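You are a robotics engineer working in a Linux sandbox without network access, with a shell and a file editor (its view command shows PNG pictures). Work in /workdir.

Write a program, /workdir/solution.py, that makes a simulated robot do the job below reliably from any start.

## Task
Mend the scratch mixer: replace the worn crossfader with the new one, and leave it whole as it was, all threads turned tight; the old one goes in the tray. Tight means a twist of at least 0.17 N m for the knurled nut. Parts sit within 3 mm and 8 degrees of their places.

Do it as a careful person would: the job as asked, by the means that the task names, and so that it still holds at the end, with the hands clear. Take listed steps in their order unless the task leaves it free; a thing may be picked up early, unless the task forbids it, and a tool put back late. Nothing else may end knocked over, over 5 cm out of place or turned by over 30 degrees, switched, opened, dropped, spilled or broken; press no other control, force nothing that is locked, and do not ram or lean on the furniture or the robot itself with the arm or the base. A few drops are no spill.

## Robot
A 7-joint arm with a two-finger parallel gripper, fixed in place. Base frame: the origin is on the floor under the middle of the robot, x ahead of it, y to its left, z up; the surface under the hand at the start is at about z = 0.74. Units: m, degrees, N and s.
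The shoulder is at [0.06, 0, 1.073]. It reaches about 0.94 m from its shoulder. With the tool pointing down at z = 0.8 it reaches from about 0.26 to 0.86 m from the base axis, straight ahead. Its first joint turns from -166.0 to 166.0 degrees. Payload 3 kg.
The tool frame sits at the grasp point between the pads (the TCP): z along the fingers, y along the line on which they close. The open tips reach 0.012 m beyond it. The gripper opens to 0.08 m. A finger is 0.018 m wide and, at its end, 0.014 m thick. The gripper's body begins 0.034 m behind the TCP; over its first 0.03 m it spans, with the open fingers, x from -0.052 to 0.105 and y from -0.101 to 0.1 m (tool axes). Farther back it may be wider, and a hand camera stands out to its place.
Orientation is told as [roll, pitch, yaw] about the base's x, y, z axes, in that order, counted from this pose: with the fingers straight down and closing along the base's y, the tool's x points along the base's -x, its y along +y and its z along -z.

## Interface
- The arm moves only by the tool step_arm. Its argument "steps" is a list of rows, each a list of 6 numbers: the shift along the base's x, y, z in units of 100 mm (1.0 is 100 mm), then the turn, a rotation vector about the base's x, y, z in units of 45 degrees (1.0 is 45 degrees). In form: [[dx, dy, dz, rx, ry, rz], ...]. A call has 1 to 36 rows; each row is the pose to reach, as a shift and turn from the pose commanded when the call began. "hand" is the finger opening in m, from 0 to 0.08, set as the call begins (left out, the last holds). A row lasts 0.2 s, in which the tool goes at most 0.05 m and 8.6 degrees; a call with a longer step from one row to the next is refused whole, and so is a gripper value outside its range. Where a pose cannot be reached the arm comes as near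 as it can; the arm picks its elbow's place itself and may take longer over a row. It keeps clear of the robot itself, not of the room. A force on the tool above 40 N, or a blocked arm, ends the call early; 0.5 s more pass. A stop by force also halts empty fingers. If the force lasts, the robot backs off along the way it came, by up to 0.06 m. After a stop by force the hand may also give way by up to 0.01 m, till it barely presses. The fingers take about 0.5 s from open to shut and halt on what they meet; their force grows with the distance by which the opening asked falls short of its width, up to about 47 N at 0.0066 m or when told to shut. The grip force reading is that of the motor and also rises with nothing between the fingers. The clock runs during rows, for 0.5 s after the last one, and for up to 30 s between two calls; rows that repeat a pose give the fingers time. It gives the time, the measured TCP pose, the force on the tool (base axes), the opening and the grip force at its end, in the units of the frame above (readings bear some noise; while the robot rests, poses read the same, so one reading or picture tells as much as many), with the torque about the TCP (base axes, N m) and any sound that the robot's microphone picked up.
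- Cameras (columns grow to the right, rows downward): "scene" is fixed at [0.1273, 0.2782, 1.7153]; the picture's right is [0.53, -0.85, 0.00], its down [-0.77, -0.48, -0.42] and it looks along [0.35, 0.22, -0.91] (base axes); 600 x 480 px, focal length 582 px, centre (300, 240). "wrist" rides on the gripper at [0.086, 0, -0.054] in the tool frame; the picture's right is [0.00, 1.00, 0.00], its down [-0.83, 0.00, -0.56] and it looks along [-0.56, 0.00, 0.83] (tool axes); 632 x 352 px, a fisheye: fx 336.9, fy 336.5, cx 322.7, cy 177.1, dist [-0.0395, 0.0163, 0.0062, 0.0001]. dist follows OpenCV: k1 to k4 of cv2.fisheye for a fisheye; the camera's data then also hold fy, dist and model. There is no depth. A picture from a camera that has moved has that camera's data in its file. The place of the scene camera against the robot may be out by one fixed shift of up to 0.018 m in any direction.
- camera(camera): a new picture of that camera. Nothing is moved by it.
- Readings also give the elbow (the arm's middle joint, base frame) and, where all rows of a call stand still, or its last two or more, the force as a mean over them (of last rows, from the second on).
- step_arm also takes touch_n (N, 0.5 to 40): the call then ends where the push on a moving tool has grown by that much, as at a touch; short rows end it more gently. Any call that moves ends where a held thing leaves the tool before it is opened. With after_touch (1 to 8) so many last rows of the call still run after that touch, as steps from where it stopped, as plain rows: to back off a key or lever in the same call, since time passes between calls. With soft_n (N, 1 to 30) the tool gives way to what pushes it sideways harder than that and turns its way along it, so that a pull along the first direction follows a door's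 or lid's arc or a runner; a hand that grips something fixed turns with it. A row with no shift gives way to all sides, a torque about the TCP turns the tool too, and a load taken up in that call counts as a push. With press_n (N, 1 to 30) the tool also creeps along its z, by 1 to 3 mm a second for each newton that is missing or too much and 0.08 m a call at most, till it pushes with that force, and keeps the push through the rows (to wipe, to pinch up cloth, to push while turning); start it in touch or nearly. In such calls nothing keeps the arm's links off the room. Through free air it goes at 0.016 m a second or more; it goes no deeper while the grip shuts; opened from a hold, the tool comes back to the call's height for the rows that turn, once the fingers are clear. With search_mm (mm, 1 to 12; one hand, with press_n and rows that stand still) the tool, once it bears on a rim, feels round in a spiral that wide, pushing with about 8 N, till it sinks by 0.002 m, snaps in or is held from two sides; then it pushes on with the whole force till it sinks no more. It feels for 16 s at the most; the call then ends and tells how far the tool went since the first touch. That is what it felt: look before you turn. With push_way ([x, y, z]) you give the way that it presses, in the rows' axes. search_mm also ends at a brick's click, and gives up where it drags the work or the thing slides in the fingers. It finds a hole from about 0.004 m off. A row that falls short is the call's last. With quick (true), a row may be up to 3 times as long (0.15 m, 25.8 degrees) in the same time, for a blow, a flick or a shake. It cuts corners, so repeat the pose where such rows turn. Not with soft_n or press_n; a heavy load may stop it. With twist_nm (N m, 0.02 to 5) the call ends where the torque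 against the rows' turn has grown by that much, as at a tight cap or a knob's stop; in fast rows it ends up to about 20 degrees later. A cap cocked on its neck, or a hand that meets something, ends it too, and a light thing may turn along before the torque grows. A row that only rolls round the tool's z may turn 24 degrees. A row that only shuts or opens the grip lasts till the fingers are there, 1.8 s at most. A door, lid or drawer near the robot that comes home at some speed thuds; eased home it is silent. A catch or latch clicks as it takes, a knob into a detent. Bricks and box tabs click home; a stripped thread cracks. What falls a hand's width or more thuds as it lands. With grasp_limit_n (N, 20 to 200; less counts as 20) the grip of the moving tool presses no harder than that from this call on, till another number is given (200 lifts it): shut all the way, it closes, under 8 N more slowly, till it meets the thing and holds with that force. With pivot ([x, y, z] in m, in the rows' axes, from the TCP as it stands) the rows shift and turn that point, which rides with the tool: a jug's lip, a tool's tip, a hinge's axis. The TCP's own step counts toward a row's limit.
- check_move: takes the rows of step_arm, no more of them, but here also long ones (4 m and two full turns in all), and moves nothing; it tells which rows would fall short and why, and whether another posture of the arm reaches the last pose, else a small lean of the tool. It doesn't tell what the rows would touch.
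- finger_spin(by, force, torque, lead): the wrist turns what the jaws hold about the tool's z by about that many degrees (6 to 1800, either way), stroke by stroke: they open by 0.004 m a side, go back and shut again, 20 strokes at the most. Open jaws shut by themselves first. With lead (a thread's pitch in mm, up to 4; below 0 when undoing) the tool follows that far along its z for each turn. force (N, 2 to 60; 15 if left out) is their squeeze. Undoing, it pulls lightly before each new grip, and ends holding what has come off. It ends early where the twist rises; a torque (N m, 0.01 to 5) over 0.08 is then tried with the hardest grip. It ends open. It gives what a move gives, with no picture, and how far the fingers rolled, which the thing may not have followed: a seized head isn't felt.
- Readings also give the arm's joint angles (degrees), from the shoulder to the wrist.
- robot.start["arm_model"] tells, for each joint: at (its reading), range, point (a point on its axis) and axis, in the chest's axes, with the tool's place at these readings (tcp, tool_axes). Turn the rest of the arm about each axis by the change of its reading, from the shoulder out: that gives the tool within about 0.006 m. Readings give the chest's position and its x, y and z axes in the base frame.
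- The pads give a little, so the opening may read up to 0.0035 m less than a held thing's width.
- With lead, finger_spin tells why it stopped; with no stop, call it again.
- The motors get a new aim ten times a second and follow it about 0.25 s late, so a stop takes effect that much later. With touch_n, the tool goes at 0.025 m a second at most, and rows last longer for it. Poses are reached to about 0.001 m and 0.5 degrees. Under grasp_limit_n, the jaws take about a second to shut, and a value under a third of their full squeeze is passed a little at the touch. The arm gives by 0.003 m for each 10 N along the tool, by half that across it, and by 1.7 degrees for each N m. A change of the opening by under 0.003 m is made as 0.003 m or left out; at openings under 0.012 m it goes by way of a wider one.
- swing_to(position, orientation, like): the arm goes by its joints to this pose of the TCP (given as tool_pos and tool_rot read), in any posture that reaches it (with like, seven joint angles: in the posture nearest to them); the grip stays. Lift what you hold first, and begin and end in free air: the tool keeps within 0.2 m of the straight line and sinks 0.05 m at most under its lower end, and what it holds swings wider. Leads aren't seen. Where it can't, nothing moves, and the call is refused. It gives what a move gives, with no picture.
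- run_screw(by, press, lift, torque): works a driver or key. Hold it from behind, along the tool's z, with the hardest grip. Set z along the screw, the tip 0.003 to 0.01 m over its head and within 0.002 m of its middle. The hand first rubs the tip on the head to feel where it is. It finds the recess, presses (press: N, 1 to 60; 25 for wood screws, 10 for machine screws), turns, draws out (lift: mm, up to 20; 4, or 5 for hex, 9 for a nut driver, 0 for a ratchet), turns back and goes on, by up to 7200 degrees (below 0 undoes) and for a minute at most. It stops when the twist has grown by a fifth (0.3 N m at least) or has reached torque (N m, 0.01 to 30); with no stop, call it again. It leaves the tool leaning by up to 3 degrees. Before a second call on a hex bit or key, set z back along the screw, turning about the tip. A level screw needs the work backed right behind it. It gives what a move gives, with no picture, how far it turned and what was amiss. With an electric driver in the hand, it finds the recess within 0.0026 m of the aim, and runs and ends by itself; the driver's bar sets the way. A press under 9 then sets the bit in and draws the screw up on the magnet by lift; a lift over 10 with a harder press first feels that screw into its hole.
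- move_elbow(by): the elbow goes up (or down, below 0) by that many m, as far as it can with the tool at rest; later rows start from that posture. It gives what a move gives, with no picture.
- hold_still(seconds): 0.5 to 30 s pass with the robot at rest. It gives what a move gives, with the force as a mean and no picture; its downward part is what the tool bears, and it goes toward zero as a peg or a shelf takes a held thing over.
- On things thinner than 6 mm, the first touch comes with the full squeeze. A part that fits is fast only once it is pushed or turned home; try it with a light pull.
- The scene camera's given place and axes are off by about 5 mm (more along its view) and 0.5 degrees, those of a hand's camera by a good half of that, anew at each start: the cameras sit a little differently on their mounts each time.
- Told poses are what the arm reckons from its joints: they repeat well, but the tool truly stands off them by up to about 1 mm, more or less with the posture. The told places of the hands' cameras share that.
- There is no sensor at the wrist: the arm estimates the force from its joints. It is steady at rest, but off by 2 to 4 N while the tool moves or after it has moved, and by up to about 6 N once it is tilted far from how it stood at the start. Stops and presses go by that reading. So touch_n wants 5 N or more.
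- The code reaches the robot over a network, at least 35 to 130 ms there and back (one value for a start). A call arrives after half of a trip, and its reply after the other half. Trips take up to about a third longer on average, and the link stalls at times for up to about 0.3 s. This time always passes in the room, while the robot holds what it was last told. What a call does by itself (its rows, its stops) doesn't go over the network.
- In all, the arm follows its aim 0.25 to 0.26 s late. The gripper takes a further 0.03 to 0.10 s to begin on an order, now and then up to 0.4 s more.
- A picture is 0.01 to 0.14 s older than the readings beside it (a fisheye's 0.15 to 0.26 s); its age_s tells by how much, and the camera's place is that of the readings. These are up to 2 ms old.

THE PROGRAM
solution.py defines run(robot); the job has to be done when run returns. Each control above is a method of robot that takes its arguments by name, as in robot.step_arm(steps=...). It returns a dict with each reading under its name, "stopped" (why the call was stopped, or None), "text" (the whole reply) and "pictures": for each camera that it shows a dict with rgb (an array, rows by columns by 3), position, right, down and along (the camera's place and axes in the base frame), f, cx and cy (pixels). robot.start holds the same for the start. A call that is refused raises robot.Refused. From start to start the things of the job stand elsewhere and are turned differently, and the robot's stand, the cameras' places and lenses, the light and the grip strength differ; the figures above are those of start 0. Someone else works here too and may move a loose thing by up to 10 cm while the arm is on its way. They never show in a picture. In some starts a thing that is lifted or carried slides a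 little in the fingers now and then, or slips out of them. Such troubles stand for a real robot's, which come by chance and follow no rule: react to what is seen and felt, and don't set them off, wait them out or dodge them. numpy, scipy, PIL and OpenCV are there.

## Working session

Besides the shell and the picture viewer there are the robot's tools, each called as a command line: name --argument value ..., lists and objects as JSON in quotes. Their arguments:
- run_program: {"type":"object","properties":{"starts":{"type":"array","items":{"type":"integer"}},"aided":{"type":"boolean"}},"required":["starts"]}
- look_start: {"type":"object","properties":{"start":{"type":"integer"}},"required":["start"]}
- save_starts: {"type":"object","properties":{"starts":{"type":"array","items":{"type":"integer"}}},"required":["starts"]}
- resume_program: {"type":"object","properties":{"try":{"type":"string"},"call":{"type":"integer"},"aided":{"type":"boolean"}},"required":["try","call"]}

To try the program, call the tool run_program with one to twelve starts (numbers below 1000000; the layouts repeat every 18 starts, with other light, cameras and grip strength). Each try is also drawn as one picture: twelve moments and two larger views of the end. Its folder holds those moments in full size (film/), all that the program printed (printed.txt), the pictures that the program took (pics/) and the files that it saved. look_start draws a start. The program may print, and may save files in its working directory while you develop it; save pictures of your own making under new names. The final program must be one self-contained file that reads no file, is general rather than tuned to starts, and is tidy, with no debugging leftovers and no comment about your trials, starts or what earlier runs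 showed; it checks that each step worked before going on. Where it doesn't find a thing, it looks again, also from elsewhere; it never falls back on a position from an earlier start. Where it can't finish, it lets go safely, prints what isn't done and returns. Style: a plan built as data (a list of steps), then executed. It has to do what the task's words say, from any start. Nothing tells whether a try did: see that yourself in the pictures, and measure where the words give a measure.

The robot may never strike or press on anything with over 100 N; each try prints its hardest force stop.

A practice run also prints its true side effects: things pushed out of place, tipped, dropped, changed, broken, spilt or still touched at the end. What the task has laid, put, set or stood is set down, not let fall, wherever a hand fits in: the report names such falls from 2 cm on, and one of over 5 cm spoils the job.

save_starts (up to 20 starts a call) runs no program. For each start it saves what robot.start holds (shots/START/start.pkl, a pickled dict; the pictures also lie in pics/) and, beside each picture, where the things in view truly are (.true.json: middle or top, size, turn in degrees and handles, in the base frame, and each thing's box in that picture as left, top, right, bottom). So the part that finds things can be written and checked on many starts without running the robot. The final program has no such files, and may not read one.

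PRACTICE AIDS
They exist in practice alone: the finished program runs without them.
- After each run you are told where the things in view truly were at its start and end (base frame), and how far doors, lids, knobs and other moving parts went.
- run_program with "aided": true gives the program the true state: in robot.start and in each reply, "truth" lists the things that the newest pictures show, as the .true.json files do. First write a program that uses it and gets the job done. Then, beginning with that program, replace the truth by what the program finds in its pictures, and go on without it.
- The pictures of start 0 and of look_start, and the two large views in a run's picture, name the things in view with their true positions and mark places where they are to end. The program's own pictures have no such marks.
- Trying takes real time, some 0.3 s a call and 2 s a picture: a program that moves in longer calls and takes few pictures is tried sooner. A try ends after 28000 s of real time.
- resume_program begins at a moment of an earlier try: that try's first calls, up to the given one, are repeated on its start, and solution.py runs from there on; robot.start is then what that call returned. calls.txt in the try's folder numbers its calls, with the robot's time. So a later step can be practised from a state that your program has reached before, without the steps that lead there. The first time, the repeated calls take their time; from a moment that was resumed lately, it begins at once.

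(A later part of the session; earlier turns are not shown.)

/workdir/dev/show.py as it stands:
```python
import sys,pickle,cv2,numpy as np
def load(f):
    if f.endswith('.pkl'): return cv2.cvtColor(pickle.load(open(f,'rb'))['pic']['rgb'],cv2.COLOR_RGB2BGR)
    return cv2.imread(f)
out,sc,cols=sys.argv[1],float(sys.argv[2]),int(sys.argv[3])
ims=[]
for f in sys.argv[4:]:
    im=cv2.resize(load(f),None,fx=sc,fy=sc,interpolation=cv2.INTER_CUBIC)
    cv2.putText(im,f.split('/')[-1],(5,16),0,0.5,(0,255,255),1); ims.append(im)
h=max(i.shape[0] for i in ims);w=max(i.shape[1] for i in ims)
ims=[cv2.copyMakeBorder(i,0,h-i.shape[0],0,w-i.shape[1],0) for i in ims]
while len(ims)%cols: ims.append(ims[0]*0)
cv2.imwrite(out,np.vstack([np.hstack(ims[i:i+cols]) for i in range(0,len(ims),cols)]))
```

run_program --starts '[1,2,3,4,5,6,7,10]' --aided true

```text
start 1: the program ran to its end; ended at 43 s after 40 calls; force stops 0; side effects: none; picture: runs/013_start1/film.png
truly, at the start (base frame, m): scratch mixer middle [0.652, 0.472, 0.781], turned -85.0 degrees; fader cover middle [0.576, 0.466, 0.804], turned -85.0 degrees; fader cap middle [0.576, 0.466, 0.824], turned -85.0 degrees; new crossfader middle [0.725, 0.285, 0.751], turned -24.0 degrees; knurled nut middle [0.572, 0.517, 0.82], turned -85.0 degrees; knurled nut middle [0.581, 0.415, 0.82], turned -85.0 degrees; worn crossfader middle [0.576, 0.466, 0.805], turned -85.0 degrees; scrap tray top [0.52, 0.67, 0.744], turned -83.0 degrees; scratch mixer channel two fader middle [0.685, 0.435, 0.801], slid to 0.036 (shut 0.0, open 0.045); scratch mixer channel one fader middle [0.678, 0.515, 0.801], slid to 0.036 (shut 0.0, open 0.045); spare part holder middle [0.585, 0.26, 0.747], turned -90.0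 degrees; tray middle [0.52, 0.67, 0.752], turned -83.0 degrees
truly, at the end (base frame, m): scratch mixer middle [0.652, 0.472, 0.781], turned -85.0 degrees; fader cover middle [0.576, 0.466, 0.804], turned -85.0 degrees; fader cap middle [0.479, 0.147, 0.749], turned -73.0 degrees; new crossfader middle [0.725, 0.285, 0.751], turned -24.0 degrees; knurled nut middle [0.572, 0.517, 0.82], turned -85.0 degrees; knurled nut middle [0.581, 0.415, 0.82], turned -85.0 degrees; worn crossfader middle [0.576, 0.466, 0.805], turned -85.0 degrees; scrap tray top [0.52, 0.67, 0.744], turned -83.0 degrees; tray middle [0.52, 0.67, 0.752], turned -83.0 degrees; scratch mixer channel one fader middle [0.678, 0.515, 0.801], slid to 0.036 (shut 0.0, open 0.045); scratch mixer channel one gain knob middle [0.728, 0.543, 0.803], turned to 0.0 degrees (shut -140.0, open 140.0); scratch mixer channel two fader middle [0.685, 0.435, 0.801], slid to 0.036 (shut 0.0, open 0.045); scratch mixer channel two gain knob middle [0.739, 0.415, 0.803], turned to 0.0 degrees (shut -140.0, open 140.0); spare part holder middle [0.585, 0.26, 0.747], turned -90.0 degrees; leaflet middle [0.905, 0.506, 0.873], turned -93.0 degrees
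truly, parts that move: scratch mixer channel two fader slides from 0 (shut) to 45 (open) mm: 36 at the start, 36 to 36 on the way, 36 at the end; scratch mixer channel one fader slides from 0 (shut) to 45 (open) mm: 36 at the start, 36 to 36 on the way, 36 at the end; scratch mixer channel one gain knob turns from -140 (shut) to 140 (open) degrees: 0 at the start, 0 to 0 on the way, 0 at the end; scratch mixer channel two gain knob turns from -140 (shut) to 140 (open) degrees: 0 at the start, 0 to 0 on the way, 0 at the end
{'scratch mixer': [0.652, 0.472, 0.781], 'fader cover': [0.576, 0.466, 0.804], 'fader cap': [0.576, 0.466, 0.824], 'new crossfader': [0.725, 0.285, 0.751], 'knurled nut': [0.581, 0.415, 0.82], 'worn crossfader': [0.576, 0.466, 0.805], 'scrap tray': None, 'scratch mixer channel two fader': [0.685, 0.435, 0.801], 'scratch mixer channel one fader': [0.678, 0.515, 0.801], 'spare part holder': [0.585, 0.26, 0.747], 'tray': [0.52, 0.67, 0.752]}
#cap t=17.4 p=[576.3, 466.1, 829.4] r=[0.0, 0.0, 4.9] F=[-0.5, 0.9, 2.0] M=[-0.07, -0.21, 0.05] gap=14.8 g=25.0 mean force: [-0.52, 0.66, 1.69]
#up t=18.6 p=[576.0, 466.0, 870.3] r=[-0.1, 0.0, 4.9] F=[0.2, -0.2, 0.6] M=[0.01, -0.1, 0.02] gap=14.8 g=25.1 
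   T fader cap [0.576, 0.466, 0.865] -85.0 2 [0.856, 0.873]
#carry t=20.6 p=[478.3, 145.8, 869.7] r=[0.1, 0.1, 16.9] F=[-0.5, 0.9, 1.0] M=[0.0, -0.24, -0.06] gap=14.8 g=25.0 
   T fader cap [0.479, 0.146, 0.864] -73.0 2 [0.856, 0.873]
#set t=23.3 p=[478.6, 146.6, 753.6] r=[0.1, 0.0, 16.9] F=[-2.9, 0.3, 5.1] M=[0.01, -0.18, -0.02] gap=14.8 g=24.0 stopped in row 4: the force on the tool changed by as much as was asked; the commanded pose now lies on the row's line, as far along as the tool got
   T new crossfader [0.725, 0.285, 0.751] -24.0 90 [0.74, 0.762]
   T new crossfader [0.725, 0.285, 0.751] -24.0 90 [0.74, 0.762]
#down t=32.5 p=[726.1, 287.2, 766.6] r=[-0.1, 0.0, -23.8] F=[-0.5, 0.1, 0.6] M=[0.01, -0.08, 0.0] gap=40.0 g=0.0 
#thick t=33.8 p=[726.0, 287.2, 766.7] r=[-0.1, 0.0, -23.8] F=[-0.7, 0.1, 0.5] M=[0.02, -0.1, -0.01] gap=13.3 g=28.6 mean force: [-0.59, 0.05, 0.6]
#up t=35.0 p=[725.7, 286.9, 836.3] r=[-0.1, 0.0, -23.8] F=[-0.2, 0.2, 0.7] M=[0.05, -0.1, -0.09] gap=13.3 g=28.4 
   T new crossfader [0.725, 0.284, 0.821] -24.0 90 [0.81, 0.832]
# t=None p=[470.9, 606.4, 920.0] r=None F=None M=None gap=79.9 g=None taken

start 2: the program ran to its end; ended at 45 s after 40 calls; force stops 0; side effects: none; picture: runs/013_start2/film.png
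truly, at the start (base frame, m): scratch mixer middle [0.687, 0.442, 0.781], turned -96.0 degrees; fader cover middle [0.612, 0.451, 0.804], turned -96.0 degrees; fader cap middle [0.612, 0.451, 0.824], turned -96.0 degrees; new crossfader middle [0.465, 0.373, 0.751], turned 172.0 degrees; knurled nut middle [0.617, 0.501, 0.82], turned -96.0 degrees; knurled nut middle [0.606, 0.4, 0.82], turned -96.0 degrees; worn crossfader middle [0.612, 0.451, 0.805], turned -96.0 degrees; scrap tray top [0.578, 0.636, 0.744], turned -96.0 degrees
truly, at the end (base frame, m): scratch mixer middle [0.687, 0.442, 0.781], turned -96.0 degrees; fader cover middle [0.612, 0.451, 0.804], turned -96.0 degrees; fader cap middle [0.582, 0.149, 0.749], turned -76.0 degrees; new crossfader middle [0.465, 0.373, 0.751], turned 172.0 degrees; knurled nut middle [0.617, 0.501, 0.82], turned -96.0 degrees; knurled nut middle [0.606, 0.4, 0.82], turned -96.0 degrees; worn crossfader middle [0.612, 0.451, 0.805], turned -96.0 degrees; scrap tray top [0.578, 0.636, 0.744], turned -96.0 degrees; tray middle [0.578, 0.636, 0.752], turned -96.0 degrees; scratch mixer channel one fader middle [0.721, 0.479, 0.801], slid to 0.036 (shut 0.0, open 0.045); scratch mixer channel two fader middle [0.712, 0.399, 0.801], slid to 0.036 (shut 0.0, open 0.045); scratch mixer channel one gain knob middle [0.776, 0.497, 0.803], turned to -0.0 degrees (shut -140.0, open 140.0); scratch mixer channel two gain knob middle [0.762, 0.37, 0.803], turned to -0.0 degrees (shut -140.0, open 140.0); spare part holder middle [0.585, 0.26, 0.747], turned -90.0 degrees; leaflet middle [0.949, 0.444, 0.873], turned -89.0 degrees
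truly, parts that move: scratch mixer channel one fader slides from 0 (shut) to 45 (open) mm: 36 at the start, 36 to 36 on the way, 36 at the end; scratch mixer channel two fader slides from 0 (shut) to 45 (open) mm: 36 at the start, 36 to 36 on the way, 36 at the end; scratch mixer channel one gain knob turns from -140 (shut) to 140 (open) degrees: 0 at the start, 0 to 0 on the way, -0 at the end; scratch mixer channel two gain knob turns from -140 (shut) to 140 (open) degrees: 0 at the start, 0 to 0 on the way, -0 at the end
{'scratch mixer': [0.687, 0.442, 0.781], 'fader cover': [0.612, 0.451, 0.804], 'fader cap': [0.612, 0.451, 0.824], 'new crossfader': [0.465, 0.373, 0.751], 'knurled nut': [0.606, 0.4, 0.82], 'worn crossfader': [0.612, 0.451, 0.805], 'scrap tray': None}
#cap t=18.7 p=[612.0, 450.3, 829.0] r=[0.1, 0.2, -5.9] F=[-0.4, 0.1, -0.2] M=[-0.24, 0.13, 0.23] gap=14.6 g=25.8 mean force: [-0.34, -0.23, -0.42]
#up t=19.9 p=[612.3, 451.2, 870.3] r=[0.1, 0.2, -5.9] F=[-1.3, -1.0, -0.3] M=[-0.26, 0.06, -0.13] gap=14.6 g=25.2 
   T fader cap [0.612, 0.451, 0.865] -96.0 2 [0.856, 0.874]
   T grille cap [0.63, 0.04, 0.75] -90.0 0 [0.74, 0.761]
#carry t=22.7 p=[581.2, 150.2, 870.3] r=[0.0, 0.2, 14.2] F=[-1.0, -0.2, 0.3] M=[-0.06, 0.08, 0.02] gap=14.6 g=25.5 
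   T fader cap [0.582, 0.15, 0.864] -76.0 0 [0.855, 0.872]
#set t=26.1 p=[581.7, 148.6, 755.2] r=[0.0, 0.2, 14.2] F=[-1.0, -0.7, -0.3] M=[-0.19, -0.01, 0.19] gap=14.6 g=25.0 stopped in row 4: the force on the tool changed by as much as was asked; the commanded pose now lies on the row's line, as far along as the tool got
   T new crossfader [0.465, 0.373, 0.751] 172.0 90 [0.74, 0.762]
   T new crossfader [0.465, 0.373, 0.751] 172.0 90 [0.74, 0.762]
#down t=35.7 p=[464.3, 370.2, 766.5] r=[-0.1, -0.3, -7.7] F=[0.0, -0.3, 0.8] M=[-0.12, 0.1, -0.08] gap=39.7 g=0.1 
#thick t=37.3 p=[464.2, 370.3, 766.6] r=[-0.1, -0.3, -7.7] F=[0.2, -0.2, 0.8] M=[-0.14, 0.12, -0.08] gap=13.2 g=26.4 mean force: [0.19, -0.33, 0.86]
#up t=38.5 p=[464.5, 370.4, 836.8] r=[-0.1, -0.3, -7.6] F=[-0.6, 0.4, -1.8] M=[-0.18, 0.11, -0.03] gap=13.2 g=26.9 
   T new crossfader [0.465, 0.373, 0.821] 172.0 90 [0.81, 0.832]
# t=None p=[523.9, 576.3, 919.7] r=None F=None M=None gap=79.9 g=None taken

start 3: the program ran to its end; ended at 43 s after 40 calls; force stops 0; side effects: none; picture: runs/013_start3/film.png
truly, at the start (base frame, m): scratch mixer middle [0.68, 0.472, 0.781], turned -88.0 degrees; fader cover middle [0.604, 0.47, 0.804], turned -88.0 degrees; fader cap middle [0.604, 0.47, 0.824], turned -88.0 degrees; new crossfader middle [0.472, 0.348, 0.751], turned -81.0 degrees; knurled nut middle [0.602, 0.52, 0.82], turned -88.0 degrees; knurled nut middle [0.605, 0.419, 0.82], turned -88.0 degrees; worn crossfader middle [0.604, 0.47, 0.805], turned -88.0 degrees; scrap tray top [0.542, 0.658, 0.744], turned -88.0 degrees
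truly, at the end (base frame, m): scratch mixer middle [0.68, 0.472, 0.781], turned -88.0 degrees; fader cover middle [0.604, 0.47, 0.804], turned -88.0 degrees; fader cap middle [0.641, 0.159, 0.749], turned -76.0 degrees; new crossfader middle [0.472, 0.348, 0.751], turned -81.0 degrees; knurled nut middle [0.602, 0.52, 0.82], turned -88.0 degrees; knurled nut middle [0.605, 0.419, 0.82], turned -88.0 degrees; worn crossfader middle [0.604, 0.47, 0.805], turned -88.0 degrees; scrap tray top [0.542, 0.658, 0.744], turned -88.0 degrees; tray middle [0.542, 0.658, 0.752], turned -88.0 degrees; scratch mixer channel one fader middle [0.708, 0.513, 0.801], slid to 0.036 (shut 0.0, open 0.045); scratch mixer channel two fader middle [0.71, 0.433, 0.801], slid to 0.036 (shut 0.0, open 0.045); scratch mixer channel one gain knob middle [0.76, 0.538, 0.803], turned to -0.0 degrees (shut -140.0, open 140.0); scratch mixer channel two gain knob middle [0.764, 0.411, 0.803], turned to -0.0 degrees (shut -140.0, open 140.0); spare part holder middle [0.585, 0.26, 0.747], turned -90.0 degrees
truly, parts that move: scratch mixer channel one fader slides from 0 (shut) to 45 (open) mm: 36 at the start, 36 to 36 on the way, 36 at the end; scratch mixer channel two fader slides from 0 (shut) to 45 (open) mm: 36 at the start, 36 to 36 on the way, 36 at the end; scratch mixer channel one gain knob turns from -140 (shut) to 140 (open) degrees: 0 at the start, 0 to 0 on the way, -0 at the end; scratch mixer channel two gain knob turns from -140 (shut) to 140 (open) degrees: 0 at the start, 0 to 0 on the way, -0 at the end
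{'scratch mixer': [0.68, 0.472, 0.781], 'fader cover': [0.604, 0.47, 0.804], 'fader cap': [0.604, 0.47, 0.824], 'new crossfader': [0.472, 0.348, 0.751], 'knurled nut': [0.605, 0.419, 0.82], 'worn crossfader': [0.604, 0.47, 0.805], 'scrap tray': None}
#cap t=17.5 p=[603.7, 469.6, 829.0] r=[0.1, -0.1, 2.0] F=[1.0, 1.2, -1.8] M=[-0.03, 0.06, 0.1] gap=14.7 g=27.0 mean force: [1.01, 1.19, -1.86]
#up t=18.7 p=[603.7, 469.5, 870.5] r=[0.1, 0.0, 2.0] F=[-0.5, -0.4, -1.1] M=[0.13, -0.02, -0.03] gap=14.7 g=27.2 
   T fader cap [0.604, 0.469, 0.865] -88.0 0 [0.856, 0.874]
   T grille cap [0.63, 0.04, 0.75] -90.0 0 [0.74, 0.761]
#carry t=20.9 p=[640.7, 157.8, 870.6] r=[-0.1, 0.3, 13.8] F=[0.3, -2.2, -1.3] M=[0.33, 0.17, 0.14] gap=14.7 g=27.4 
   T fader cap [0.64, 0.158, 0.865] -76.0 0 [0.857, 0.874]
#set t=23.7 p=[640.7, 158.8, 754.0] r=[0.0, 0.1, 13.8] F=[-1.1, 0.0, -0.3] M=[0.15, -0.13, 0.21] gap=14.7 g=28.0 stopped in row 4: the force on the tool changed by as much as was asked; the commanded pose now lies on the row's line, as far along as the tool got
   T new crossfader [0.472, 0.348, 0.751] -81.0 90 [0.74, 0.762]
   T new crossfader [0.472, 0.348, 0.751] -81.0 90 [0.74, 0.762]
#down t=33.4 p=[474.8, 348.3, 765.9] r=[0.3, -0.1, 99.1] F=[0.7, -1.4, -0.9] M=[0.19, 0.03, 0.25] gap=39.7 g=0.2 
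#thick t=35.0 p=[474.7, 347.8, 766.5] r=[-0.1, -0.4, 99.1] F=[-0.9, -1.2, -1.1] M=[0.14, -0.22, 0.12] gap=13.3 g=25.4 mean force: [-0.49, -1.22, -0.86]
#up t=36.2 p=[474.8, 347.9, 836.8] r=[0.0, -0.3, 99.1] F=[0.7, 0.3, -1.6] M=[0.12, 0.07, 0.01] gap=13.3 g=25.3 
   T new crossfader [0.472, 0.348, 0.821] -81.0 89 [0.81, 0.833]
# t=None p=[491.8, 596.7, 919.6] r=None F=None M=None gap=80.0 g=None taken

start 4: the program ran to its end; ended at 42 s after 40 calls; force stops 0; side effects: none; picture: runs/013_start4/film.png
truly, at the start (base frame, m): scratch mixer middle [0.534, 0.285, 0.781], turned -87.0 degrees; fader cover middle [0.458, 0.281, 0.804], turned -87.0 degrees; fader cap middle [0.458, 0.281, 0.824], turned -87.0 degrees; new crossfader middle [0.489, 0.091, 0.751], turned 64.0 degrees; knurled nut middle [0.455, 0.332, 0.82], turned -87.0 degrees; knurled nut middle [0.461, 0.23, 0.82], turned -87.0 degrees; worn crossfader middle [0.458, 0.281, 0.805], turned -87.0 degrees; scrap tray top [0.641, 0.503, 0.744], turned -62.0 degrees; scratch mixer channel two fader middle [0.565, 0.247, 0.801], slid to 0.036 (shut 0.0, open 0.045); scratch mixer channel two gain knob middle [0.619, 0.226, 0.803], turned to 0.0 degrees (shut -140.0, open 140.0); spare part holder middle [0.585, 0.11, 0.747], turned -90.0 degrees; scratch mixer channel one fader middle [0.561, 0.327, 0.801], slid to 0.036 (shut 0.0, open 0.045); scratch mixer channel one gain knob middle [0.612, 0.354, 0.803], turned to 0.0 degrees (shut -140.0, open 140.0); speaker driver middle [0.535, -0.11, 0.748], turned -90.0 degrees; grille cap middle [0.63, -0.11, 0.75], turned -90.0 degrees; felt ring middle [0.535, -0.19, 0.749], turned -90.0 degrees
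truly, at the end (base frame, m): scratch mixer middle [0.534, 0.285, 0.781], turned -87.0 degrees; fader cover middle [0.458, 0.281, 0.804], turned -87.0 degrees; fader cap middle [0.659, 0.018, 0.749], turned -89.0 degrees; new crossfader middle [0.489, 0.091, 0.751], turned 64.0 degrees; knurled nut middle [0.455, 0.332, 0.82], turned -87.0 degrees; knurled nut middle [0.461, 0.23, 0.82], turned -87.0 degrees; worn crossfader middle [0.458, 0.281, 0.805], turned -87.0 degrees; scrap tray top [0.641, 0.503, 0.744], turned -62.0 degrees; scratch mixer channel one gain knob middle [0.612, 0.354, 0.803], turned to -0.0 degrees (shut -140.0, open 140.0); scratch mixer channel one fader middle [0.561, 0.327, 0.801], slid to 0.036 (shut 0.0, open 0.045); tray middle [0.641, 0.503, 0.752], turned -62.0 degrees; scratch mixer channel two fader middle [0.565, 0.247, 0.801], slid to 0.036 (shut 0.0, open 0.045); scratch mixer channel two gain knob middle [0.619, 0.226, 0.803], turned to -0.0 degrees (shut -140.0, open 140.0); leaflet middle [0.89, 0.348, 0.873], turned -98.0 degrees; spare part holder middle [0.585, 0.11, 0.747], turned -90.0 degrees
truly, parts that move: scratch mixer channel two fader slides from 0 (shut) to 45 (open) mm: 36 at the start, 36 to 36 on the way, 36 at the end; scratch mixer channel two gain knob turns from -140 (shut) to 140 (open) degrees: 0 at the start, 0 to 0 on the way, -0 at the end; scratch mixer channel one fader slides from 0 (shut) to 45 (open) mm: 36 at the start, 36 to 36 on the way, 36 at the end; scratch mixer channel one gain knob turns from -140 (shut) to 140 (open) degrees: 0 at the start, 0 to 0 on the way, -0 at the end
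{'scratch mixer': [0.534, 0.285, 0.781], 'fader cover': [0.458, 0.281, 0.804], 'fader cap': [0.458, 0.281, 0.824], 'new crossfader': [0.489, 0.091, 0.751], 'knurled nut': [0.461, 0.23, 0.82], 'worn crossfader': [0.458, 0.281, 0.805], 'scrap tray': None, 'scratch mixer channel two fader': [0.565, 0.247, 0.801], 'scratch mixer channel two gain knob': [0.619, 0.226, 0.803], 'spare part holder': [0.585, 0.11, 0.747], 'scratch mixer channel one fader': [0.561, 0.327, 0.801], 'scratch mixer channel one gain knob': [0.612, 0.354, 0.803], 'speaker driver': [0.535, -0.11, 0.748], 'grille cap': [0.63, -0.11, 0.75], 'felt ring': [0.535, -0.19, 0.749]}
#cap t=16.2 p=[457.8, 280.8, 829.1] r=[-0.1, 0.0, 2.9] F=[-1.1, 1.5, 0.1] M=[-0.34, -0.16, 0.03] gap=14.6 g=33.0 mean force: [-1.15, 1.64, 0.12]
#up t=17.4 p=[457.7, 281.1, 869.9] r=[-0.1, 0.0, 2.9] F=[-1.2, 1.8, -0.7] M=[-0.2, -0.01, -0.05] gap=14.6 g=33.0 
   T fader cap [0.458, 0.281, 0.865] -88.0 1 [0.856, 0.873]
#carry t=19.7 p=[659.6, 17.5, 869.9] r=[-0.2, -0.1, 1.8] F=[-0.4, 2.1, -0.2] M=[-0.43, -0.04, 0.13] gap=14.6 g=33.1 
   T fader cap [0.66, 0.017, 0.863] -88.0 1 [0.855, 0.872]
#set t=22.4 p=[659.4, 18.1, 755.2] r=[0.1, 0.0, 1.4] F=[-0.2, 1.8, -0.5] M=[-0.29, -0.12, 0.0] gap=14.6 g=33.4 stopped in row 4: the force on the tool changed by as much as was asked; the commanded pose now lies on the row's line, as far along as the tool got
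   T new crossfader [0.489, 0.091, 0.751] 64.0 90 [0.74, 0.762]
   T new crossfader [0.489, 0.091, 0.751] 64.0 90 [0.74, 0.762]
#down t=31.8 p=[486.9, 91.5, 766.0] r=[0.1, 0.2, 64.1] F=[-0.4, 1.7, 0.3] M=[-0.26, -0.18, 0.03] gap=39.6 g=0.1 
#thick t=32.8 p=[486.9, 91.6, 766.3] r=[0.1, 0.2, 64.1] F=[-0.6, 1.8, 0.3] M=[-0.3, -0.18, 0.07] gap=13.2 g=33.1 mean force: [-0.48, 1.81, 0.27]
#up t=34.0 p=[486.6, 91.6, 836.3] r=[0.1, 0.2, 64.1] F=[0.0, 2.5, -0.3] M=[-0.37, 0.09, 0.05] gap=13.2 g=32.6 
   T new crossfader [0.49, 0.091, 0.821] 64.0 90 [0.81, 0.832]
# t=None p=[578.2, 453.5, 919.6] r=None F=None M=None gap=79.9 g=None taken

start 5: the program ran to its end; ended at 43 s after 40 calls; force stops 0; side effects: none; picture: runs/013_start5/film.png
truly, at the start (base frame, m): scratch mixer middle [0.583, 0.288, 0.781], turned -89.0 degrees; fader cover middle [0.507, 0.286, 0.804], turned -89.0 degrees; fader cap middle [0.507, 0.286, 0.824], turned -89.0 degrees; new crossfader middle [0.486, 0.094, 0.751], turned 109.0 degrees; knurled nut middle [0.506, 0.337, 0.82], turned -89.0 degrees; knurled nut middle [0.508, 0.235, 0.82], turned -89.0 degrees; worn crossfader middle [0.507, 0.286, 0.805], turned -89.0 degrees; scrap tray top [0.59, 0.522, 0.744], turned -90.0 degrees; scratch mixer channel two fader middle [0.613, 0.249, 0.801], slid to 0.036 (shut 0.0, open 0.045); spare part holder middle [0.585, 0.11, 0.747], turned -90.0 degrees; scratch mixer channel one fader middle [0.611, 0.329, 0.801], slid to 0.036 (shut 0.0, open 0.045); scratch mixer channel two gain knob middle [0.666, 0.226, 0.803], turned to 0.0 degrees (shut -140.0, open 140.0); scratch mixer channel one gain knob middle [0.663, 0.354, 0.803], turned to 0.0 degrees (shut -140.0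, open 140.0); speaker driver middle [0.535, -0.11, 0.748], turned -90.0 degrees
truly, at the end (base frame, m): scratch mixer middle [0.583, 0.288, 0.781], turned -89.0 degrees; fader cover middle [0.507, 0.286, 0.804], turned -89.0 degrees; fader cap middle [0.579, -0.006, 0.749], turned -91.0 degrees; new crossfader middle [0.487, 0.094, 0.751], turned 109.0 degrees; knurled nut middle [0.506, 0.337, 0.82], turned -89.0 degrees; knurled nut middle [0.508, 0.235, 0.82], turned -89.0 degrees; worn crossfader middle [0.507, 0.286, 0.805], turned -89.0 degrees; scrap tray top [0.59, 0.522, 0.744], turned -90.0 degrees; tray middle [0.59, 0.522, 0.752], turned -90.0 degrees; scratch mixer channel one fader middle [0.611, 0.329, 0.801], slid to 0.036 (shut 0.0, open 0.045); scratch mixer channel one gain knob middle [0.663, 0.354, 0.803], turned to -0.0 degrees (shut -140.0, open 140.0); scratch mixer channel two fader middle [0.613, 0.249, 0.801], slid to 0.036 (shut 0.0, open 0.045); scratch mixer channel two gain knob middle [0.666, 0.226, 0.803], turned to -0.0 degrees (shut -140.0, open 140.0); spare part holder middle [0.585, 0.11, 0.747], turned -90.0 degrees
truly, parts that move: scratch mixer channel two fader slides from 0 (shut) to 45 (open) mm: 36 at the start, 36 to 36 on the way, 36 at the end; scratch mixer channel one fader slides from 0 (shut) to 45 (open) mm: 36 at the start, 36 to 36 on the way, 36 at the end; scratch mixer channel two gain knob turns from -140 (shut) to 140 (open) degrees: 0 at the start, 0 to 0 on the way, -0 at the end; scratch mixer channel one gain knob turns from -140 (shut) to 140 (open) degrees: 0 at the start, 0 to 0 on the way, -0 at the end
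{'scratch mixer': [0.583, 0.288, 0.781], 'fader cover': [0.507, 0.286, 0.804], 'fader cap': [0.507, 0.286, 0.824], 'new crossfader': [0.486, 0.094, 0.751], 'knurled nut': [0.508, 0.235, 0.82], 'worn crossfader': [0.507, 0.286, 0.805], 'scrap tray': None, 'scratch mixer channel two fader': [0.613, 0.249, 0.801], 'spare part holder': [0.585, 0.11, 0.747], 'scratch mixer channel one fader': [0.611, 0.329, 0.801], 'scratch mixer channel two gain knob': [0.666, 0.226, 0.803], 'scratch mixer channel one gain knob': [0.663, 0.354, 0.803], 'speaker driver': [0.535, -0.11, 0.748]}
#cap t=16.2 p=[506.9, 286.1, 829.3] r=[-0.1, 0.1, 1.2] F=[-0.2, 1.7, -0.8] M=[-0.23, -0.1, 0.09] gap=14.9 g=29.1 mean force: [-0.35, 1.22, -0.54]
#up t=17.4 p=[506.7, 286.5, 870.5] r=[-0.1, 0.1, 1.2] F=[-0.7, -0.6, 0.3] M=[0.07, 0.07, 0.14] gap=14.9 g=28.6 
   T fader cap [0.507, 0.287, 0.865] -89.0 1 [0.856, 0.874]
#carry t=19.7 p=[579.9, -6.5, 870.6] r=[-0.2, 0.1, -0.8] F=[0.0, 1.6, 1.3] M=[-0.14, -0.07, 0.01] gap=14.9 g=28.8 
   T fader cap [0.58, -0.006, 0.865] -91.0 1 [0.856, 0.874]
#set t=22.6 p=[579.7, -5.7, 754.3] r=[-0.1, 0.1, -0.8] F=[-1.9, 0.4, 3.9] M=[-0.03, -0.29, 0.06] gap=14.9 g=28.3 stopped in row 4: the force on the tool changed by as much as was asked; the commanded pose now lies on the row's line, as far along as the tool got
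   T new crossfader [0.486, 0.094, 0.751] 109.0 90 [0.74, 0.762]
   T new crossfader [0.486, 0.094, 0.751] 109.0 90 [0.74, 0.762]
#down t=32.2 p=[483.0, 93.2, 766.4] r=[-0.2, -0.1, 109.3] F=[1.8, 0.6, 1.4] M=[-0.17, 0.04, 0.18] gap=39.6 g=0.1 
#thick t=34.0 p=[483.6, 93.0, 766.2] r=[-0.1, -0.1, 109.3] F=[-1.9, 0.9, 2.0] M=[-0.14, -0.29, 0.03] gap=13.2 g=24.8 mean force: [-0.9, 0.84, 1.39]
#up t=35.2 p=[483.1, 92.9, 836.1] r=[-0.1, -0.1, 109.3] F=[-0.3, 1.2, 0.6] M=[-0.02, 0.01, 0.15] gap=13.2 g=25.0 
   T new crossfader [0.486, 0.094, 0.821] 109.0 90 [0.81, 0.832]
# t=None p=[529.5, 469.8, 919.0] r=None F=None M=None gap=79.9 g=None taken

start 6: the program ran to its end; ended at 40 s after 40 calls; force stops 0; side effects: none; picture: runs/013_start6/film.png
truly, at the start (base frame, m): scratch mixer middle [0.514, 0.431, 0.781], turned -87.0 degrees; fader cover middle [0.438, 0.427, 0.804], turned -87.0 degrees; fader cap middle [0.438, 0.427, 0.824], turned -87.0 degrees; new crossfader middle [0.623, 0.198, 0.751], turned 41.0 degrees; knurled nut middle [0.435, 0.478, 0.82], turned -87.0 degrees; knurled nut middle [0.44, 0.376, 0.82], turned -87.0 degrees; worn crossfader middle [0.438, 0.427, 0.805], turned -87.0 degrees; scrap tray top [0.535, 0.631, 0.744], turned -82.0 degrees; scratch mixer channel two fader middle [0.545, 0.393, 0.801], slid to 0.036 (shut 0.0, open 0.045); scratch mixer channel one fader middle [0.541, 0.473, 0.801], slid to 0.036 (shut 0.0, open 0.045); scratch mixer channel two gain knob middle [0.599, 0.371, 0.803], turned to 0.0 degrees (shut -140.0, open 140.0); spare part holder middle [0.535, 0.26, 0.747], turned -90.0 degrees; scratch mixer channel one gain knob middle [0.592, 0.499, 0.803], turned to 0.0 degrees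 (shut -140.0, open 140.0); speaker driver middle [0.485, 0.04, 0.748], turned -90.0 degrees
truly, at the end (base frame, m): scratch mixer middle [0.514, 0.431, 0.781], turned -87.0 degrees; fader cover middle [0.438, 0.427, 0.804], turned -87.0 degrees; fader cap middle [0.518, 0.151, 0.749], turned -74.0 degrees; new crossfader middle [0.623, 0.199, 0.751], turned 41.0 degrees; knurled nut middle [0.435, 0.478, 0.82], turned -87.0 degrees; knurled nut middle [0.44, 0.376, 0.82], turned -87.0 degrees; worn crossfader middle [0.438, 0.427, 0.805], turned -87.0 degrees; scrap tray top [0.535, 0.631, 0.744], turned -82.0 degrees; scratch mixer channel one fader middle [0.541, 0.473, 0.801], slid to 0.036 (shut 0.0, open 0.045); scratch mixer channel one gain knob middle [0.592, 0.499, 0.803], turned to -0.0 degrees (shut -140.0, open 140.0); tray middle [0.535, 0.631, 0.752], turned -82.0 degrees; scratch mixer channel two fader middle [0.545, 0.393, 0.801], slid to 0.036 (shut 0.0, open 0.045); scratch mixer channel two gain knob middle [0.599, 0.371, 0.803], turned to -0.0 degrees (shut -140.0, open 140.0); spare part holder middle [0.535, 0.26, 0.747], turned -90.0 degrees; leaflet middle [0.842, 0.378, 0.873], turned -103.0 degrees
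truly, parts that move: scratch mixer channel two fader slides from 0 (shut) to 45 (open) mm: 36 at the start, 36 to 36 on the way, 36 at the end; scratch mixer channel one fader slides from 0 (shut) to 45 (open) mm: 36 at the start, 36 to 36 on the way, 36 at the end; scratch mixer channel two gain knob turns from -140 (shut) to 140 (open) degrees: 0 at the start, 0 to 0 on the way, -0 at the end; scratch mixer channel one gain knob turns from -140 (shut) to 140 (open) degrees: 0 at the start, 0 to 0 on the way, -0 at the end
{'scratch mixer': [0.514, 0.431, 0.781], 'fader cover': [0.438, 0.427, 0.804], 'fader cap': [0.438, 0.427, 0.824], 'new crossfader': [0.623, 0.198, 0.751], 'knurled nut': [0.44, 0.376, 0.82], 'worn crossfader': [0.438, 0.427, 0.805], 'scrap tray': None, 'scratch mixer channel two fader': [0.545, 0.393, 0.801], 'scratch mixer channel one fader': [0.541, 0.473, 0.801], 'scratch mixer channel two gain knob': [0.599, 0.371, 0.803], 'spare part holder': [0.535, 0.26, 0.747], 'scratch mixer channel one gain knob': [0.592, 0.499, 0.803], 'speaker driver': [0.485, 0.04, 0.748]}
#cap t=16.4 p=[438.5, 427.0, 829.0] r=[0.0, 0.1, 2.9] F=[0.0, -1.2, 0.2] M=[0.3, -0.19, -0.09] gap=14.8 g=27.3 mean force: [-0.06, -1.05, 0.17]
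#up t=17.6 p=[437.8, 427.1, 870.2] r=[0.0, 0.1, 2.9] F=[-1.5, 0.4, 0.5] M=[0.0, -0.3, -0.14] gap=14.8 g=27.5 
   T fader cap [0.437, 0.427, 0.865] -87.0 0 [0.856, 0.873]
#carry t=19.6 p=[518.9, 151.1, 870.1] r=[0.0, 0.1, 16.0] F=[-1.2, 0.2, 0.3] M=[0.05, -0.04, -0.12] gap=14.8 g=27.0 
   T fader cap [0.518, 0.151, 0.865] -74.0 0 [0.856, 0.873]
#set t=22.3 p=[518.5, 151.1, 753.8] r=[0.0, 0.1, 16.0] F=[-0.4, 0.0, 1.0] M=[0.03, -0.21, -0.11] gap=14.8 g=27.4 stopped in row 4: the force on the tool changed by as much as was asked; the commanded pose now lies on the row's line, as far along as the tool got
   T new crossfader [0.623, 0.198, 0.751] 41.0 90 [0.74, 0.762]
   T new crossfader [0.623, 0.198, 0.751] 41.0 90 [0.74, 0.762]
#down t=30.7 p=[621.1, 200.6, 766.5] r=[0.2, -0.1, 41.2] F=[-0.1, 0.0, 1.4] M=[0.13, -0.05, 0.04] gap=39.8 g=0.0 
#thick t=32.2 p=[621.1, 200.4, 766.5] r=[0.2, -0.1, 41.2] F=[-0.2, -0.1, 1.4] M=[0.13, -0.07, 0.03] gap=13.3 g=26.2 mean force: [-0.2, -0.06, 1.45]
#up t=33.4 p=[620.9, 200.6, 836.1] r=[0.2, -0.1, 41.2] F=[0.2, -0.2, -0.7] M=[0.08, 0.01, -0.16] gap=13.3 g=26.4 
   T new crossfader [0.623, 0.199, 0.821] 41.0 90 [0.81, 0.832]
# t=None p=[482.8, 570.5, 919.9] r=None F=None M=None gap=80.1 g=None taken

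start 7: the program ran to its end; ended at 43 s after 40 calls; force stops 0; side effects: none; picture: runs/013_start7/film.png
truly, at the start (base frame, m): scratch mixer middle [0.657, 0.383, 0.781], turned -85.0 degrees; fader cover middle [0.581, 0.376, 0.804], turned -85.0 degrees; fader cap middle [0.581, 0.376, 0.824], turned -85.0 degrees; new crossfader middle [0.674, 0.088, 0.751], turned -74.0 degrees; knurled nut middle [0.576, 0.427, 0.82], turned -85.0 degrees; knurled nut middle [0.586, 0.325, 0.82], turned -85.0 degrees; worn crossfader middle [0.581, 0.376, 0.805], turned -85.0 degrees; scrap tray top [0.628, 0.59, 0.744], turned -83.0 degrees; spare part holder middle [0.585, 0.21, 0.747], turned -90.0 degrees; speaker driver middle [0.535, -0.01, 0.748], turned -90.0 degrees; scratch mixer channel two fader middle [0.69, 0.346, 0.801], slid to 0.036 (shut 0.0, open 0.045); grille cap middle [0.63, -0.01, 0.75], turned -90.0 degrees; scratch mixer channel two gain knob middle [0.745, 0.327, 0.803], turned to 0.0 degrees (shut -140.0, open 140.0); felt ring middle [0.535, -0.09, 0.749], turned -90.0 degrees; scratch mixer channel one fader middle [0.682, 0.426, 0.801], slid to 0.036 (shut 0.0, open 0.045); ear pad middle [0.725, -0.015, 0.749], turned -90.0 degrees
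truly, at the end (base frame, m): scratch mixer middle [0.657, 0.383, 0.781], turned -85.0 degrees; fader cover middle [0.581, 0.376, 0.804], turned -85.0 degrees; fader cap middle [0.491, 0.094, 0.749], turned -79.0 degrees; new crossfader middle [0.674, 0.088, 0.751], turned -74.0 degrees; knurled nut middle [0.576, 0.427, 0.82], turned -85.0 degrees; knurled nut middle [0.586, 0.325, 0.82], turned -85.0 degrees; worn crossfader middle [0.581, 0.376, 0.805], turned -85.0 degrees; scrap tray top [0.628, 0.59, 0.744], turned -83.0 degrees; tray middle [0.628, 0.59, 0.752], turned -83.0 degrees; scratch mixer channel one fader middle [0.682, 0.426, 0.801], slid to 0.036 (shut 0.0, open 0.045); scratch mixer channel one gain knob middle [0.732, 0.455, 0.803], turned to -0.0 degrees (shut -140.0, open 140.0); scratch mixer channel two fader middle [0.69, 0.346, 0.801], slid to 0.036 (shut 0.0, open 0.045); scratch mixer channel two gain knob middle [0.745, 0.327, 0.803], turned to -0.0 degrees (shut -140.0, open 140.0); spare part holder middle [0.585, 0.21, 0.747], turned -90.0 degrees; leaflet middle [0.964, 0.354, 0.873], turned -92.0 degrees
truly, parts that move: scratch mixer channel two fader slides from 0 (shut) to 45 (open) mm: 36 at the start, 36 to 36 on the way, 36 at the end; scratch mixer channel two gain knob turns from -140 (shut) to 140 (open) degrees: 0 at the start, 0 to 0 on the way, -0 at the end; scratch mixer channel one fader slides from 0 (shut) to 45 (open) mm: 36 at the start, 36 to 36 on the way, 36 at the end; scratch mixer channel one gain knob turns from -140 (shut) to 140 (open) degrees: 0 at the start, 0 to 0 on the way, -0 at the end
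{'scratch mixer': [0.657, 0.383, 0.781], 'fader cover': [0.581, 0.376, 0.804], 'fader cap': [0.581, 0.376, 0.824], 'new crossfader': [0.674, 0.088, 0.751], 'knurled nut': [0.586, 0.325, 0.82], 'worn crossfader': [0.581, 0.376, 0.805], 'scrap tray': None, 'spare part holder': [0.585, 0.21, 0.747], 'speaker driver': [0.535, -0.01, 0.748], 'scratch mixer channel two fader': [0.69, 0.346, 0.801], 'grille cap': [0.63, -0.01, 0.75], 'scratch mixer channel two gain knob': [0.745, 0.327, 0.803], 'felt ring': [0.535, -0.09, 0.749], 'scratch mixer channel one fader': [0.682, 0.426, 0.801], 'ear pad': [0.725, -0.015, 0.749]}
#cap t=17.1 p=[581.1, 375.8, 828.9] r=[0.0, 0.0, 5.0] F=[-1.1, 0.6, -1.5] M=[-0.02, -0.34, -0.02] gap=14.8 g=23.9 mean force: [-1.28, 0.71, -1.79]
#up t=18.2 p=[581.4, 375.7, 870.3] r=[0.0, 0.0, 5.0] F=[-2.6, -0.2, -2.0] M=[0.2, -0.42, 0.03] gap=14.8 g=24.1 
   T fader cap [0.581, 0.376, 0.865] -85.0 0 [0.856, 0.874]
   T grille cap [0.63, -0.01, 0.75] -90.0 0 [0.74, 0.761]
#carry t=20.1 p=[490.6, 94.7, 870.4] r=[0.0, 0.1, 11.0] F=[1.3, 0.7, -0.8] M=[0.12, -0.05, -0.01] gap=14.4 g=27.2 
   T fader cap [0.491, 0.094, 0.863] -79.0 0 [0.854, 0.871]
#set t=22.6 p=[491.1, 94.3, 756.2] r=[0.1, 0.1, 11.0] F=[-0.6, -1.9, -0.8] M=[0.3, -0.18, -0.1] gap=14.4 g=27.0 stopped in row 4: the force on the tool changed by as much as was asked; the commanded pose now lies on the row's line, as far along as the tool got
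   T new crossfader [0.674, 0.088, 0.751] -74.0 90 [0.74, 0.762]
   T new crossfader [0.674, 0.088, 0.751] -74.0 90 [0.74, 0.762]
#down t=32.2 p=[677.1, 89.1, 766.2] r=[-0.2, 0.1, 105.8] F=[-0.9, -0.4, 0.9] M=[0.23, -0.25, 0.15] gap=39.5 g=0.0 
#thick t=34.0 p=[677.1, 89.1, 766.2] r=[-0.2, 0.1, 105.8] F=[-0.8, -0.2, 0.7] M=[0.22, -0.25, 0.16] gap=13.3 g=29.1 mean force: [-0.95, -0.37, 0.71]
#up t=35.1 p=[677.1, 88.5, 836.5] r=[-0.1, 0.1, 105.8] F=[-1.7, -0.4, -1.3] M=[0.01, -0.28, 0.0] gap=13.3 g=28.9 
   T new crossfader [0.674, 0.087, 0.821] -74.0 90 [0.81, 0.832]
# t=None p=[569.4, 535.2, 920.0] r=None F=None M=None gap=80.2 g=None taken

start 10: the program ran to its end; ended at 41 s after 40 calls; force stops 0; side effects: none; picture: runs/013_start10/film.png
truly, at the start (base frame, m): scratch mixer middle [0.73, -0.12, 0.781], turned -134.0 degrees; fader cover middle [0.674, -0.068, 0.804], turned -134.0 degrees; fader cap middle [0.674, -0.068, 0.824], turned -134.0 degrees; new crossfader middle [0.636, -0.324, 0.751], turned 162.0 degrees; knurled nut middle [0.71, -0.031, 0.82], turned -134.0 degrees; knurled nut middle [0.639, -0.105, 0.82], turned -134.0 degrees; worn crossfader middle [0.674, -0.068, 0.805], turned -134.0 degrees; scrap tray top [0.82, 0.049, 0.744], turned -128.0 degrees; spare part holder middle [0.562, -0.194, 0.747], turned -135.0 degrees; scratch mixer channel two fader middle [0.723, -0.17, 0.801], slid to 0.036 (shut 0.0, open 0.045); scratch mixer channel one fader middle [0.778, -0.112, 0.801], slid to 0.036 (shut 0.0, open 0.045); scratch mixer channel two gain knob middle [0.745, -0.223, 0.803], turned to 0.0 degrees (shut -140.0, open 140.0); tray middle [0.82, 0.049, 0.752], turned -128.0 degrees; scratch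 mixer channel one gain knob middle [0.833, -0.13, 0.803], turned to 0.0 degrees (shut -140.0, open 140.0)
truly, at the end (base frame, m): scratch mixer middle [0.73, -0.12, 0.781], turned -134.0 degrees; fader cover middle [0.674, -0.068, 0.804], turned -134.0 degrees; fader cap middle [0.486, -0.278, 0.749], turned -120.0 degrees; new crossfader middle [0.637, -0.324, 0.751], turned 162.0 degrees; knurled nut middle [0.71, -0.031, 0.82], turned -134.0 degrees; knurled nut middle [0.639, -0.105, 0.82], turned -134.0 degrees; worn crossfader middle [0.674, -0.068, 0.805], turned -134.0 degrees; scrap tray top [0.82, 0.049, 0.744], turned -128.0 degrees; tray middle [0.82, 0.049, 0.752], turned -128.0 degrees; scratch mixer channel one fader middle [0.778, -0.112, 0.801], slid to 0.036 (shut 0.0, open 0.045); scratch mixer channel one gain knob middle [0.833, -0.13, 0.803], turned to 0.0 degrees (shut -140.0, open 140.0); scratch mixer channel two fader middle [0.723, -0.17, 0.801], slid to 0.036 (shut 0.0, open 0.045); scratch mixer channel two gain knob middle [0.745, -0.223, 0.803], turned to 0.0 degrees (shut -140.0, open 140.0); spare part holder middle [0.562, -0.194, 0.747], turned -135.0 degrees; leaflet middle [0.959, -0.278, 0.873], turned -132.0 degrees
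truly, parts that move: scratch mixer channel two fader slides from 0 (shut) to 45 (open) mm: 36 at the start, 36 to 36 on the way, 36 at the end; scratch mixer channel one fader slides from 0 (shut) to 45 (open) mm: 36 at the start, 36 to 36 on the way, 36 at the end; scratch mixer channel two gain knob turns from -140 (shut) to 140 (open) degrees: 0 at the start, 0 to 0 on the way, 0 at the end; scratch mixer channel one gain knob turns from -140 (shut) to 140 (open) degrees: 0 at the start, 0 to 0 on the way, 0 at the end
{'scratch mixer': [0.73, -0.12, 0.781], 'fader cover': [0.674, -0.068, 0.804], 'fader cap': [0.674, -0.068, 0.824], 'new crossfader': [0.636, -0.324, 0.751], 'knurled nut': [0.639, -0.105, 0.82], 'worn crossfader': [0.674, -0.068, 0.805], 'scrap tray': None, 'spare part holder': [0.562, -0.194, 0.747], 'scratch mixer channel two fader': [0.723, -0.17, 0.801], 'scratch mixer channel one fader': [0.778, -0.112, 0.801], 'scratch mixer channel two gain knob': [0.745, -0.223, 0.803], 'tray': [0.82, 0.049, 0.752], 'scratch mixer channel one gain knob': [0.833, -0.13, 0.803]}
#cap t=16.5 p=[674.4, -67.9, 828.8] r=[0.0, 0.2, -43.8] F=[1.9, -0.6, -1.0] M=[0.46, 0.06, -0.04] gap=14.6 g=28.1 mean force: [0.89, -1.58, -1.51]
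#up t=17.7 p=[674.2, -68.3, 869.9] r=[0.0, 0.0, -43.9] F=[1.9, -2.1, 0.1] M=[0.08, 0.29, -0.05] gap=14.6 g=27.5 
   T fader cap [0.674, -0.069, 0.865] -134.0 0 [0.857, 0.874]
   T grille cap [0.439, -0.382, 0.75] -135.0 0 [0.74, 0.761]
#carry t=19.5 p=[485.3, -278.4, 869.5] r=[0.2, 0.1, -29.9] F=[0.6, -2.3, -1.5] M=[0.28, 0.06, 0.05] gap=14.6 g=28.2 
   T fader cap [0.486, -0.278, 0.865] -120.0 0 [0.856, 0.874]
#set t=22.1 p=[486.6, -278.3, 753.2] r=[0.2, 0.1, -29.9] F=[-0.4, -3.2, 0.7] M=[0.12, -0.08, 0.11] gap=14.6 g=28.1 stopped in row 4: the force on the tool changed by as much as was asked; the commanded pose now lies on the row's line, as far along as the tool got
   T new crossfader [0.636, -0.324, 0.751] 162.0 90 [0.74, 0.762]
   T new crossfader [0.636, -0.324, 0.751] 162.0 90 [0.74, 0.762]
#down t=30.5 p=[634.6, -327.0, 766.3] r=[-0.2, -0.2, -18.0] F=[0.2, -3.3, 0.4] M=[0.27, -0.06, 0.1] gap=39.7 g=0.0 
#thick t=32.0 p=[634.6, -327.0, 766.3] r=[-0.2, -0.2, -18.0] F=[0.2, -3.2, 0.4] M=[0.27, -0.08, 0.1] gap=13.2 g=27.3 mean force: [0.13, -3.31, 0.42]
#up t=33.2 p=[634.2, -326.5, 836.3] r=[-0.2, -0.2, -18.0] F=[0.0, -3.7, -2.7] M=[0.27, -0.02, -0.09] gap=13.2 g=27.4 
   T new crossfader [0.636, -0.324, 0.821] 162.0 90 [0.809, 0.832]
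# t=None p=[738.9, 44.9, 919.7] r=None F=None M=None gap=79.9 g=None taken
```

```bash
ls /workdir/runs
```

```text
002_start0
003_start1
004_start0
005_start0
006_start0
007_start2
008_start0
009_start0
010_start0
011_start0
012_start0
013_start1
013_start10
013_start2
013_start3
013_start4
013_start5
013_start6
013_start7
```

```bash
cd /workdir; python3 dev/show.py /tmp/a.png 0.75 4 $(for s in 1 2 3 4 5 6 7 10; do for t in s0 s1 m0 n0; do echo runs/013_start$s/$t.pkl; done; done); python3 dev/show.py /tmp/b.png 0.75 4 $(for s in 1 2 3 4 5 6 7 10; do for t in m2 k1 k2 n1; do echo runs/013_start$s/$t.pkl; done; done)
```

```text
(no output)
```

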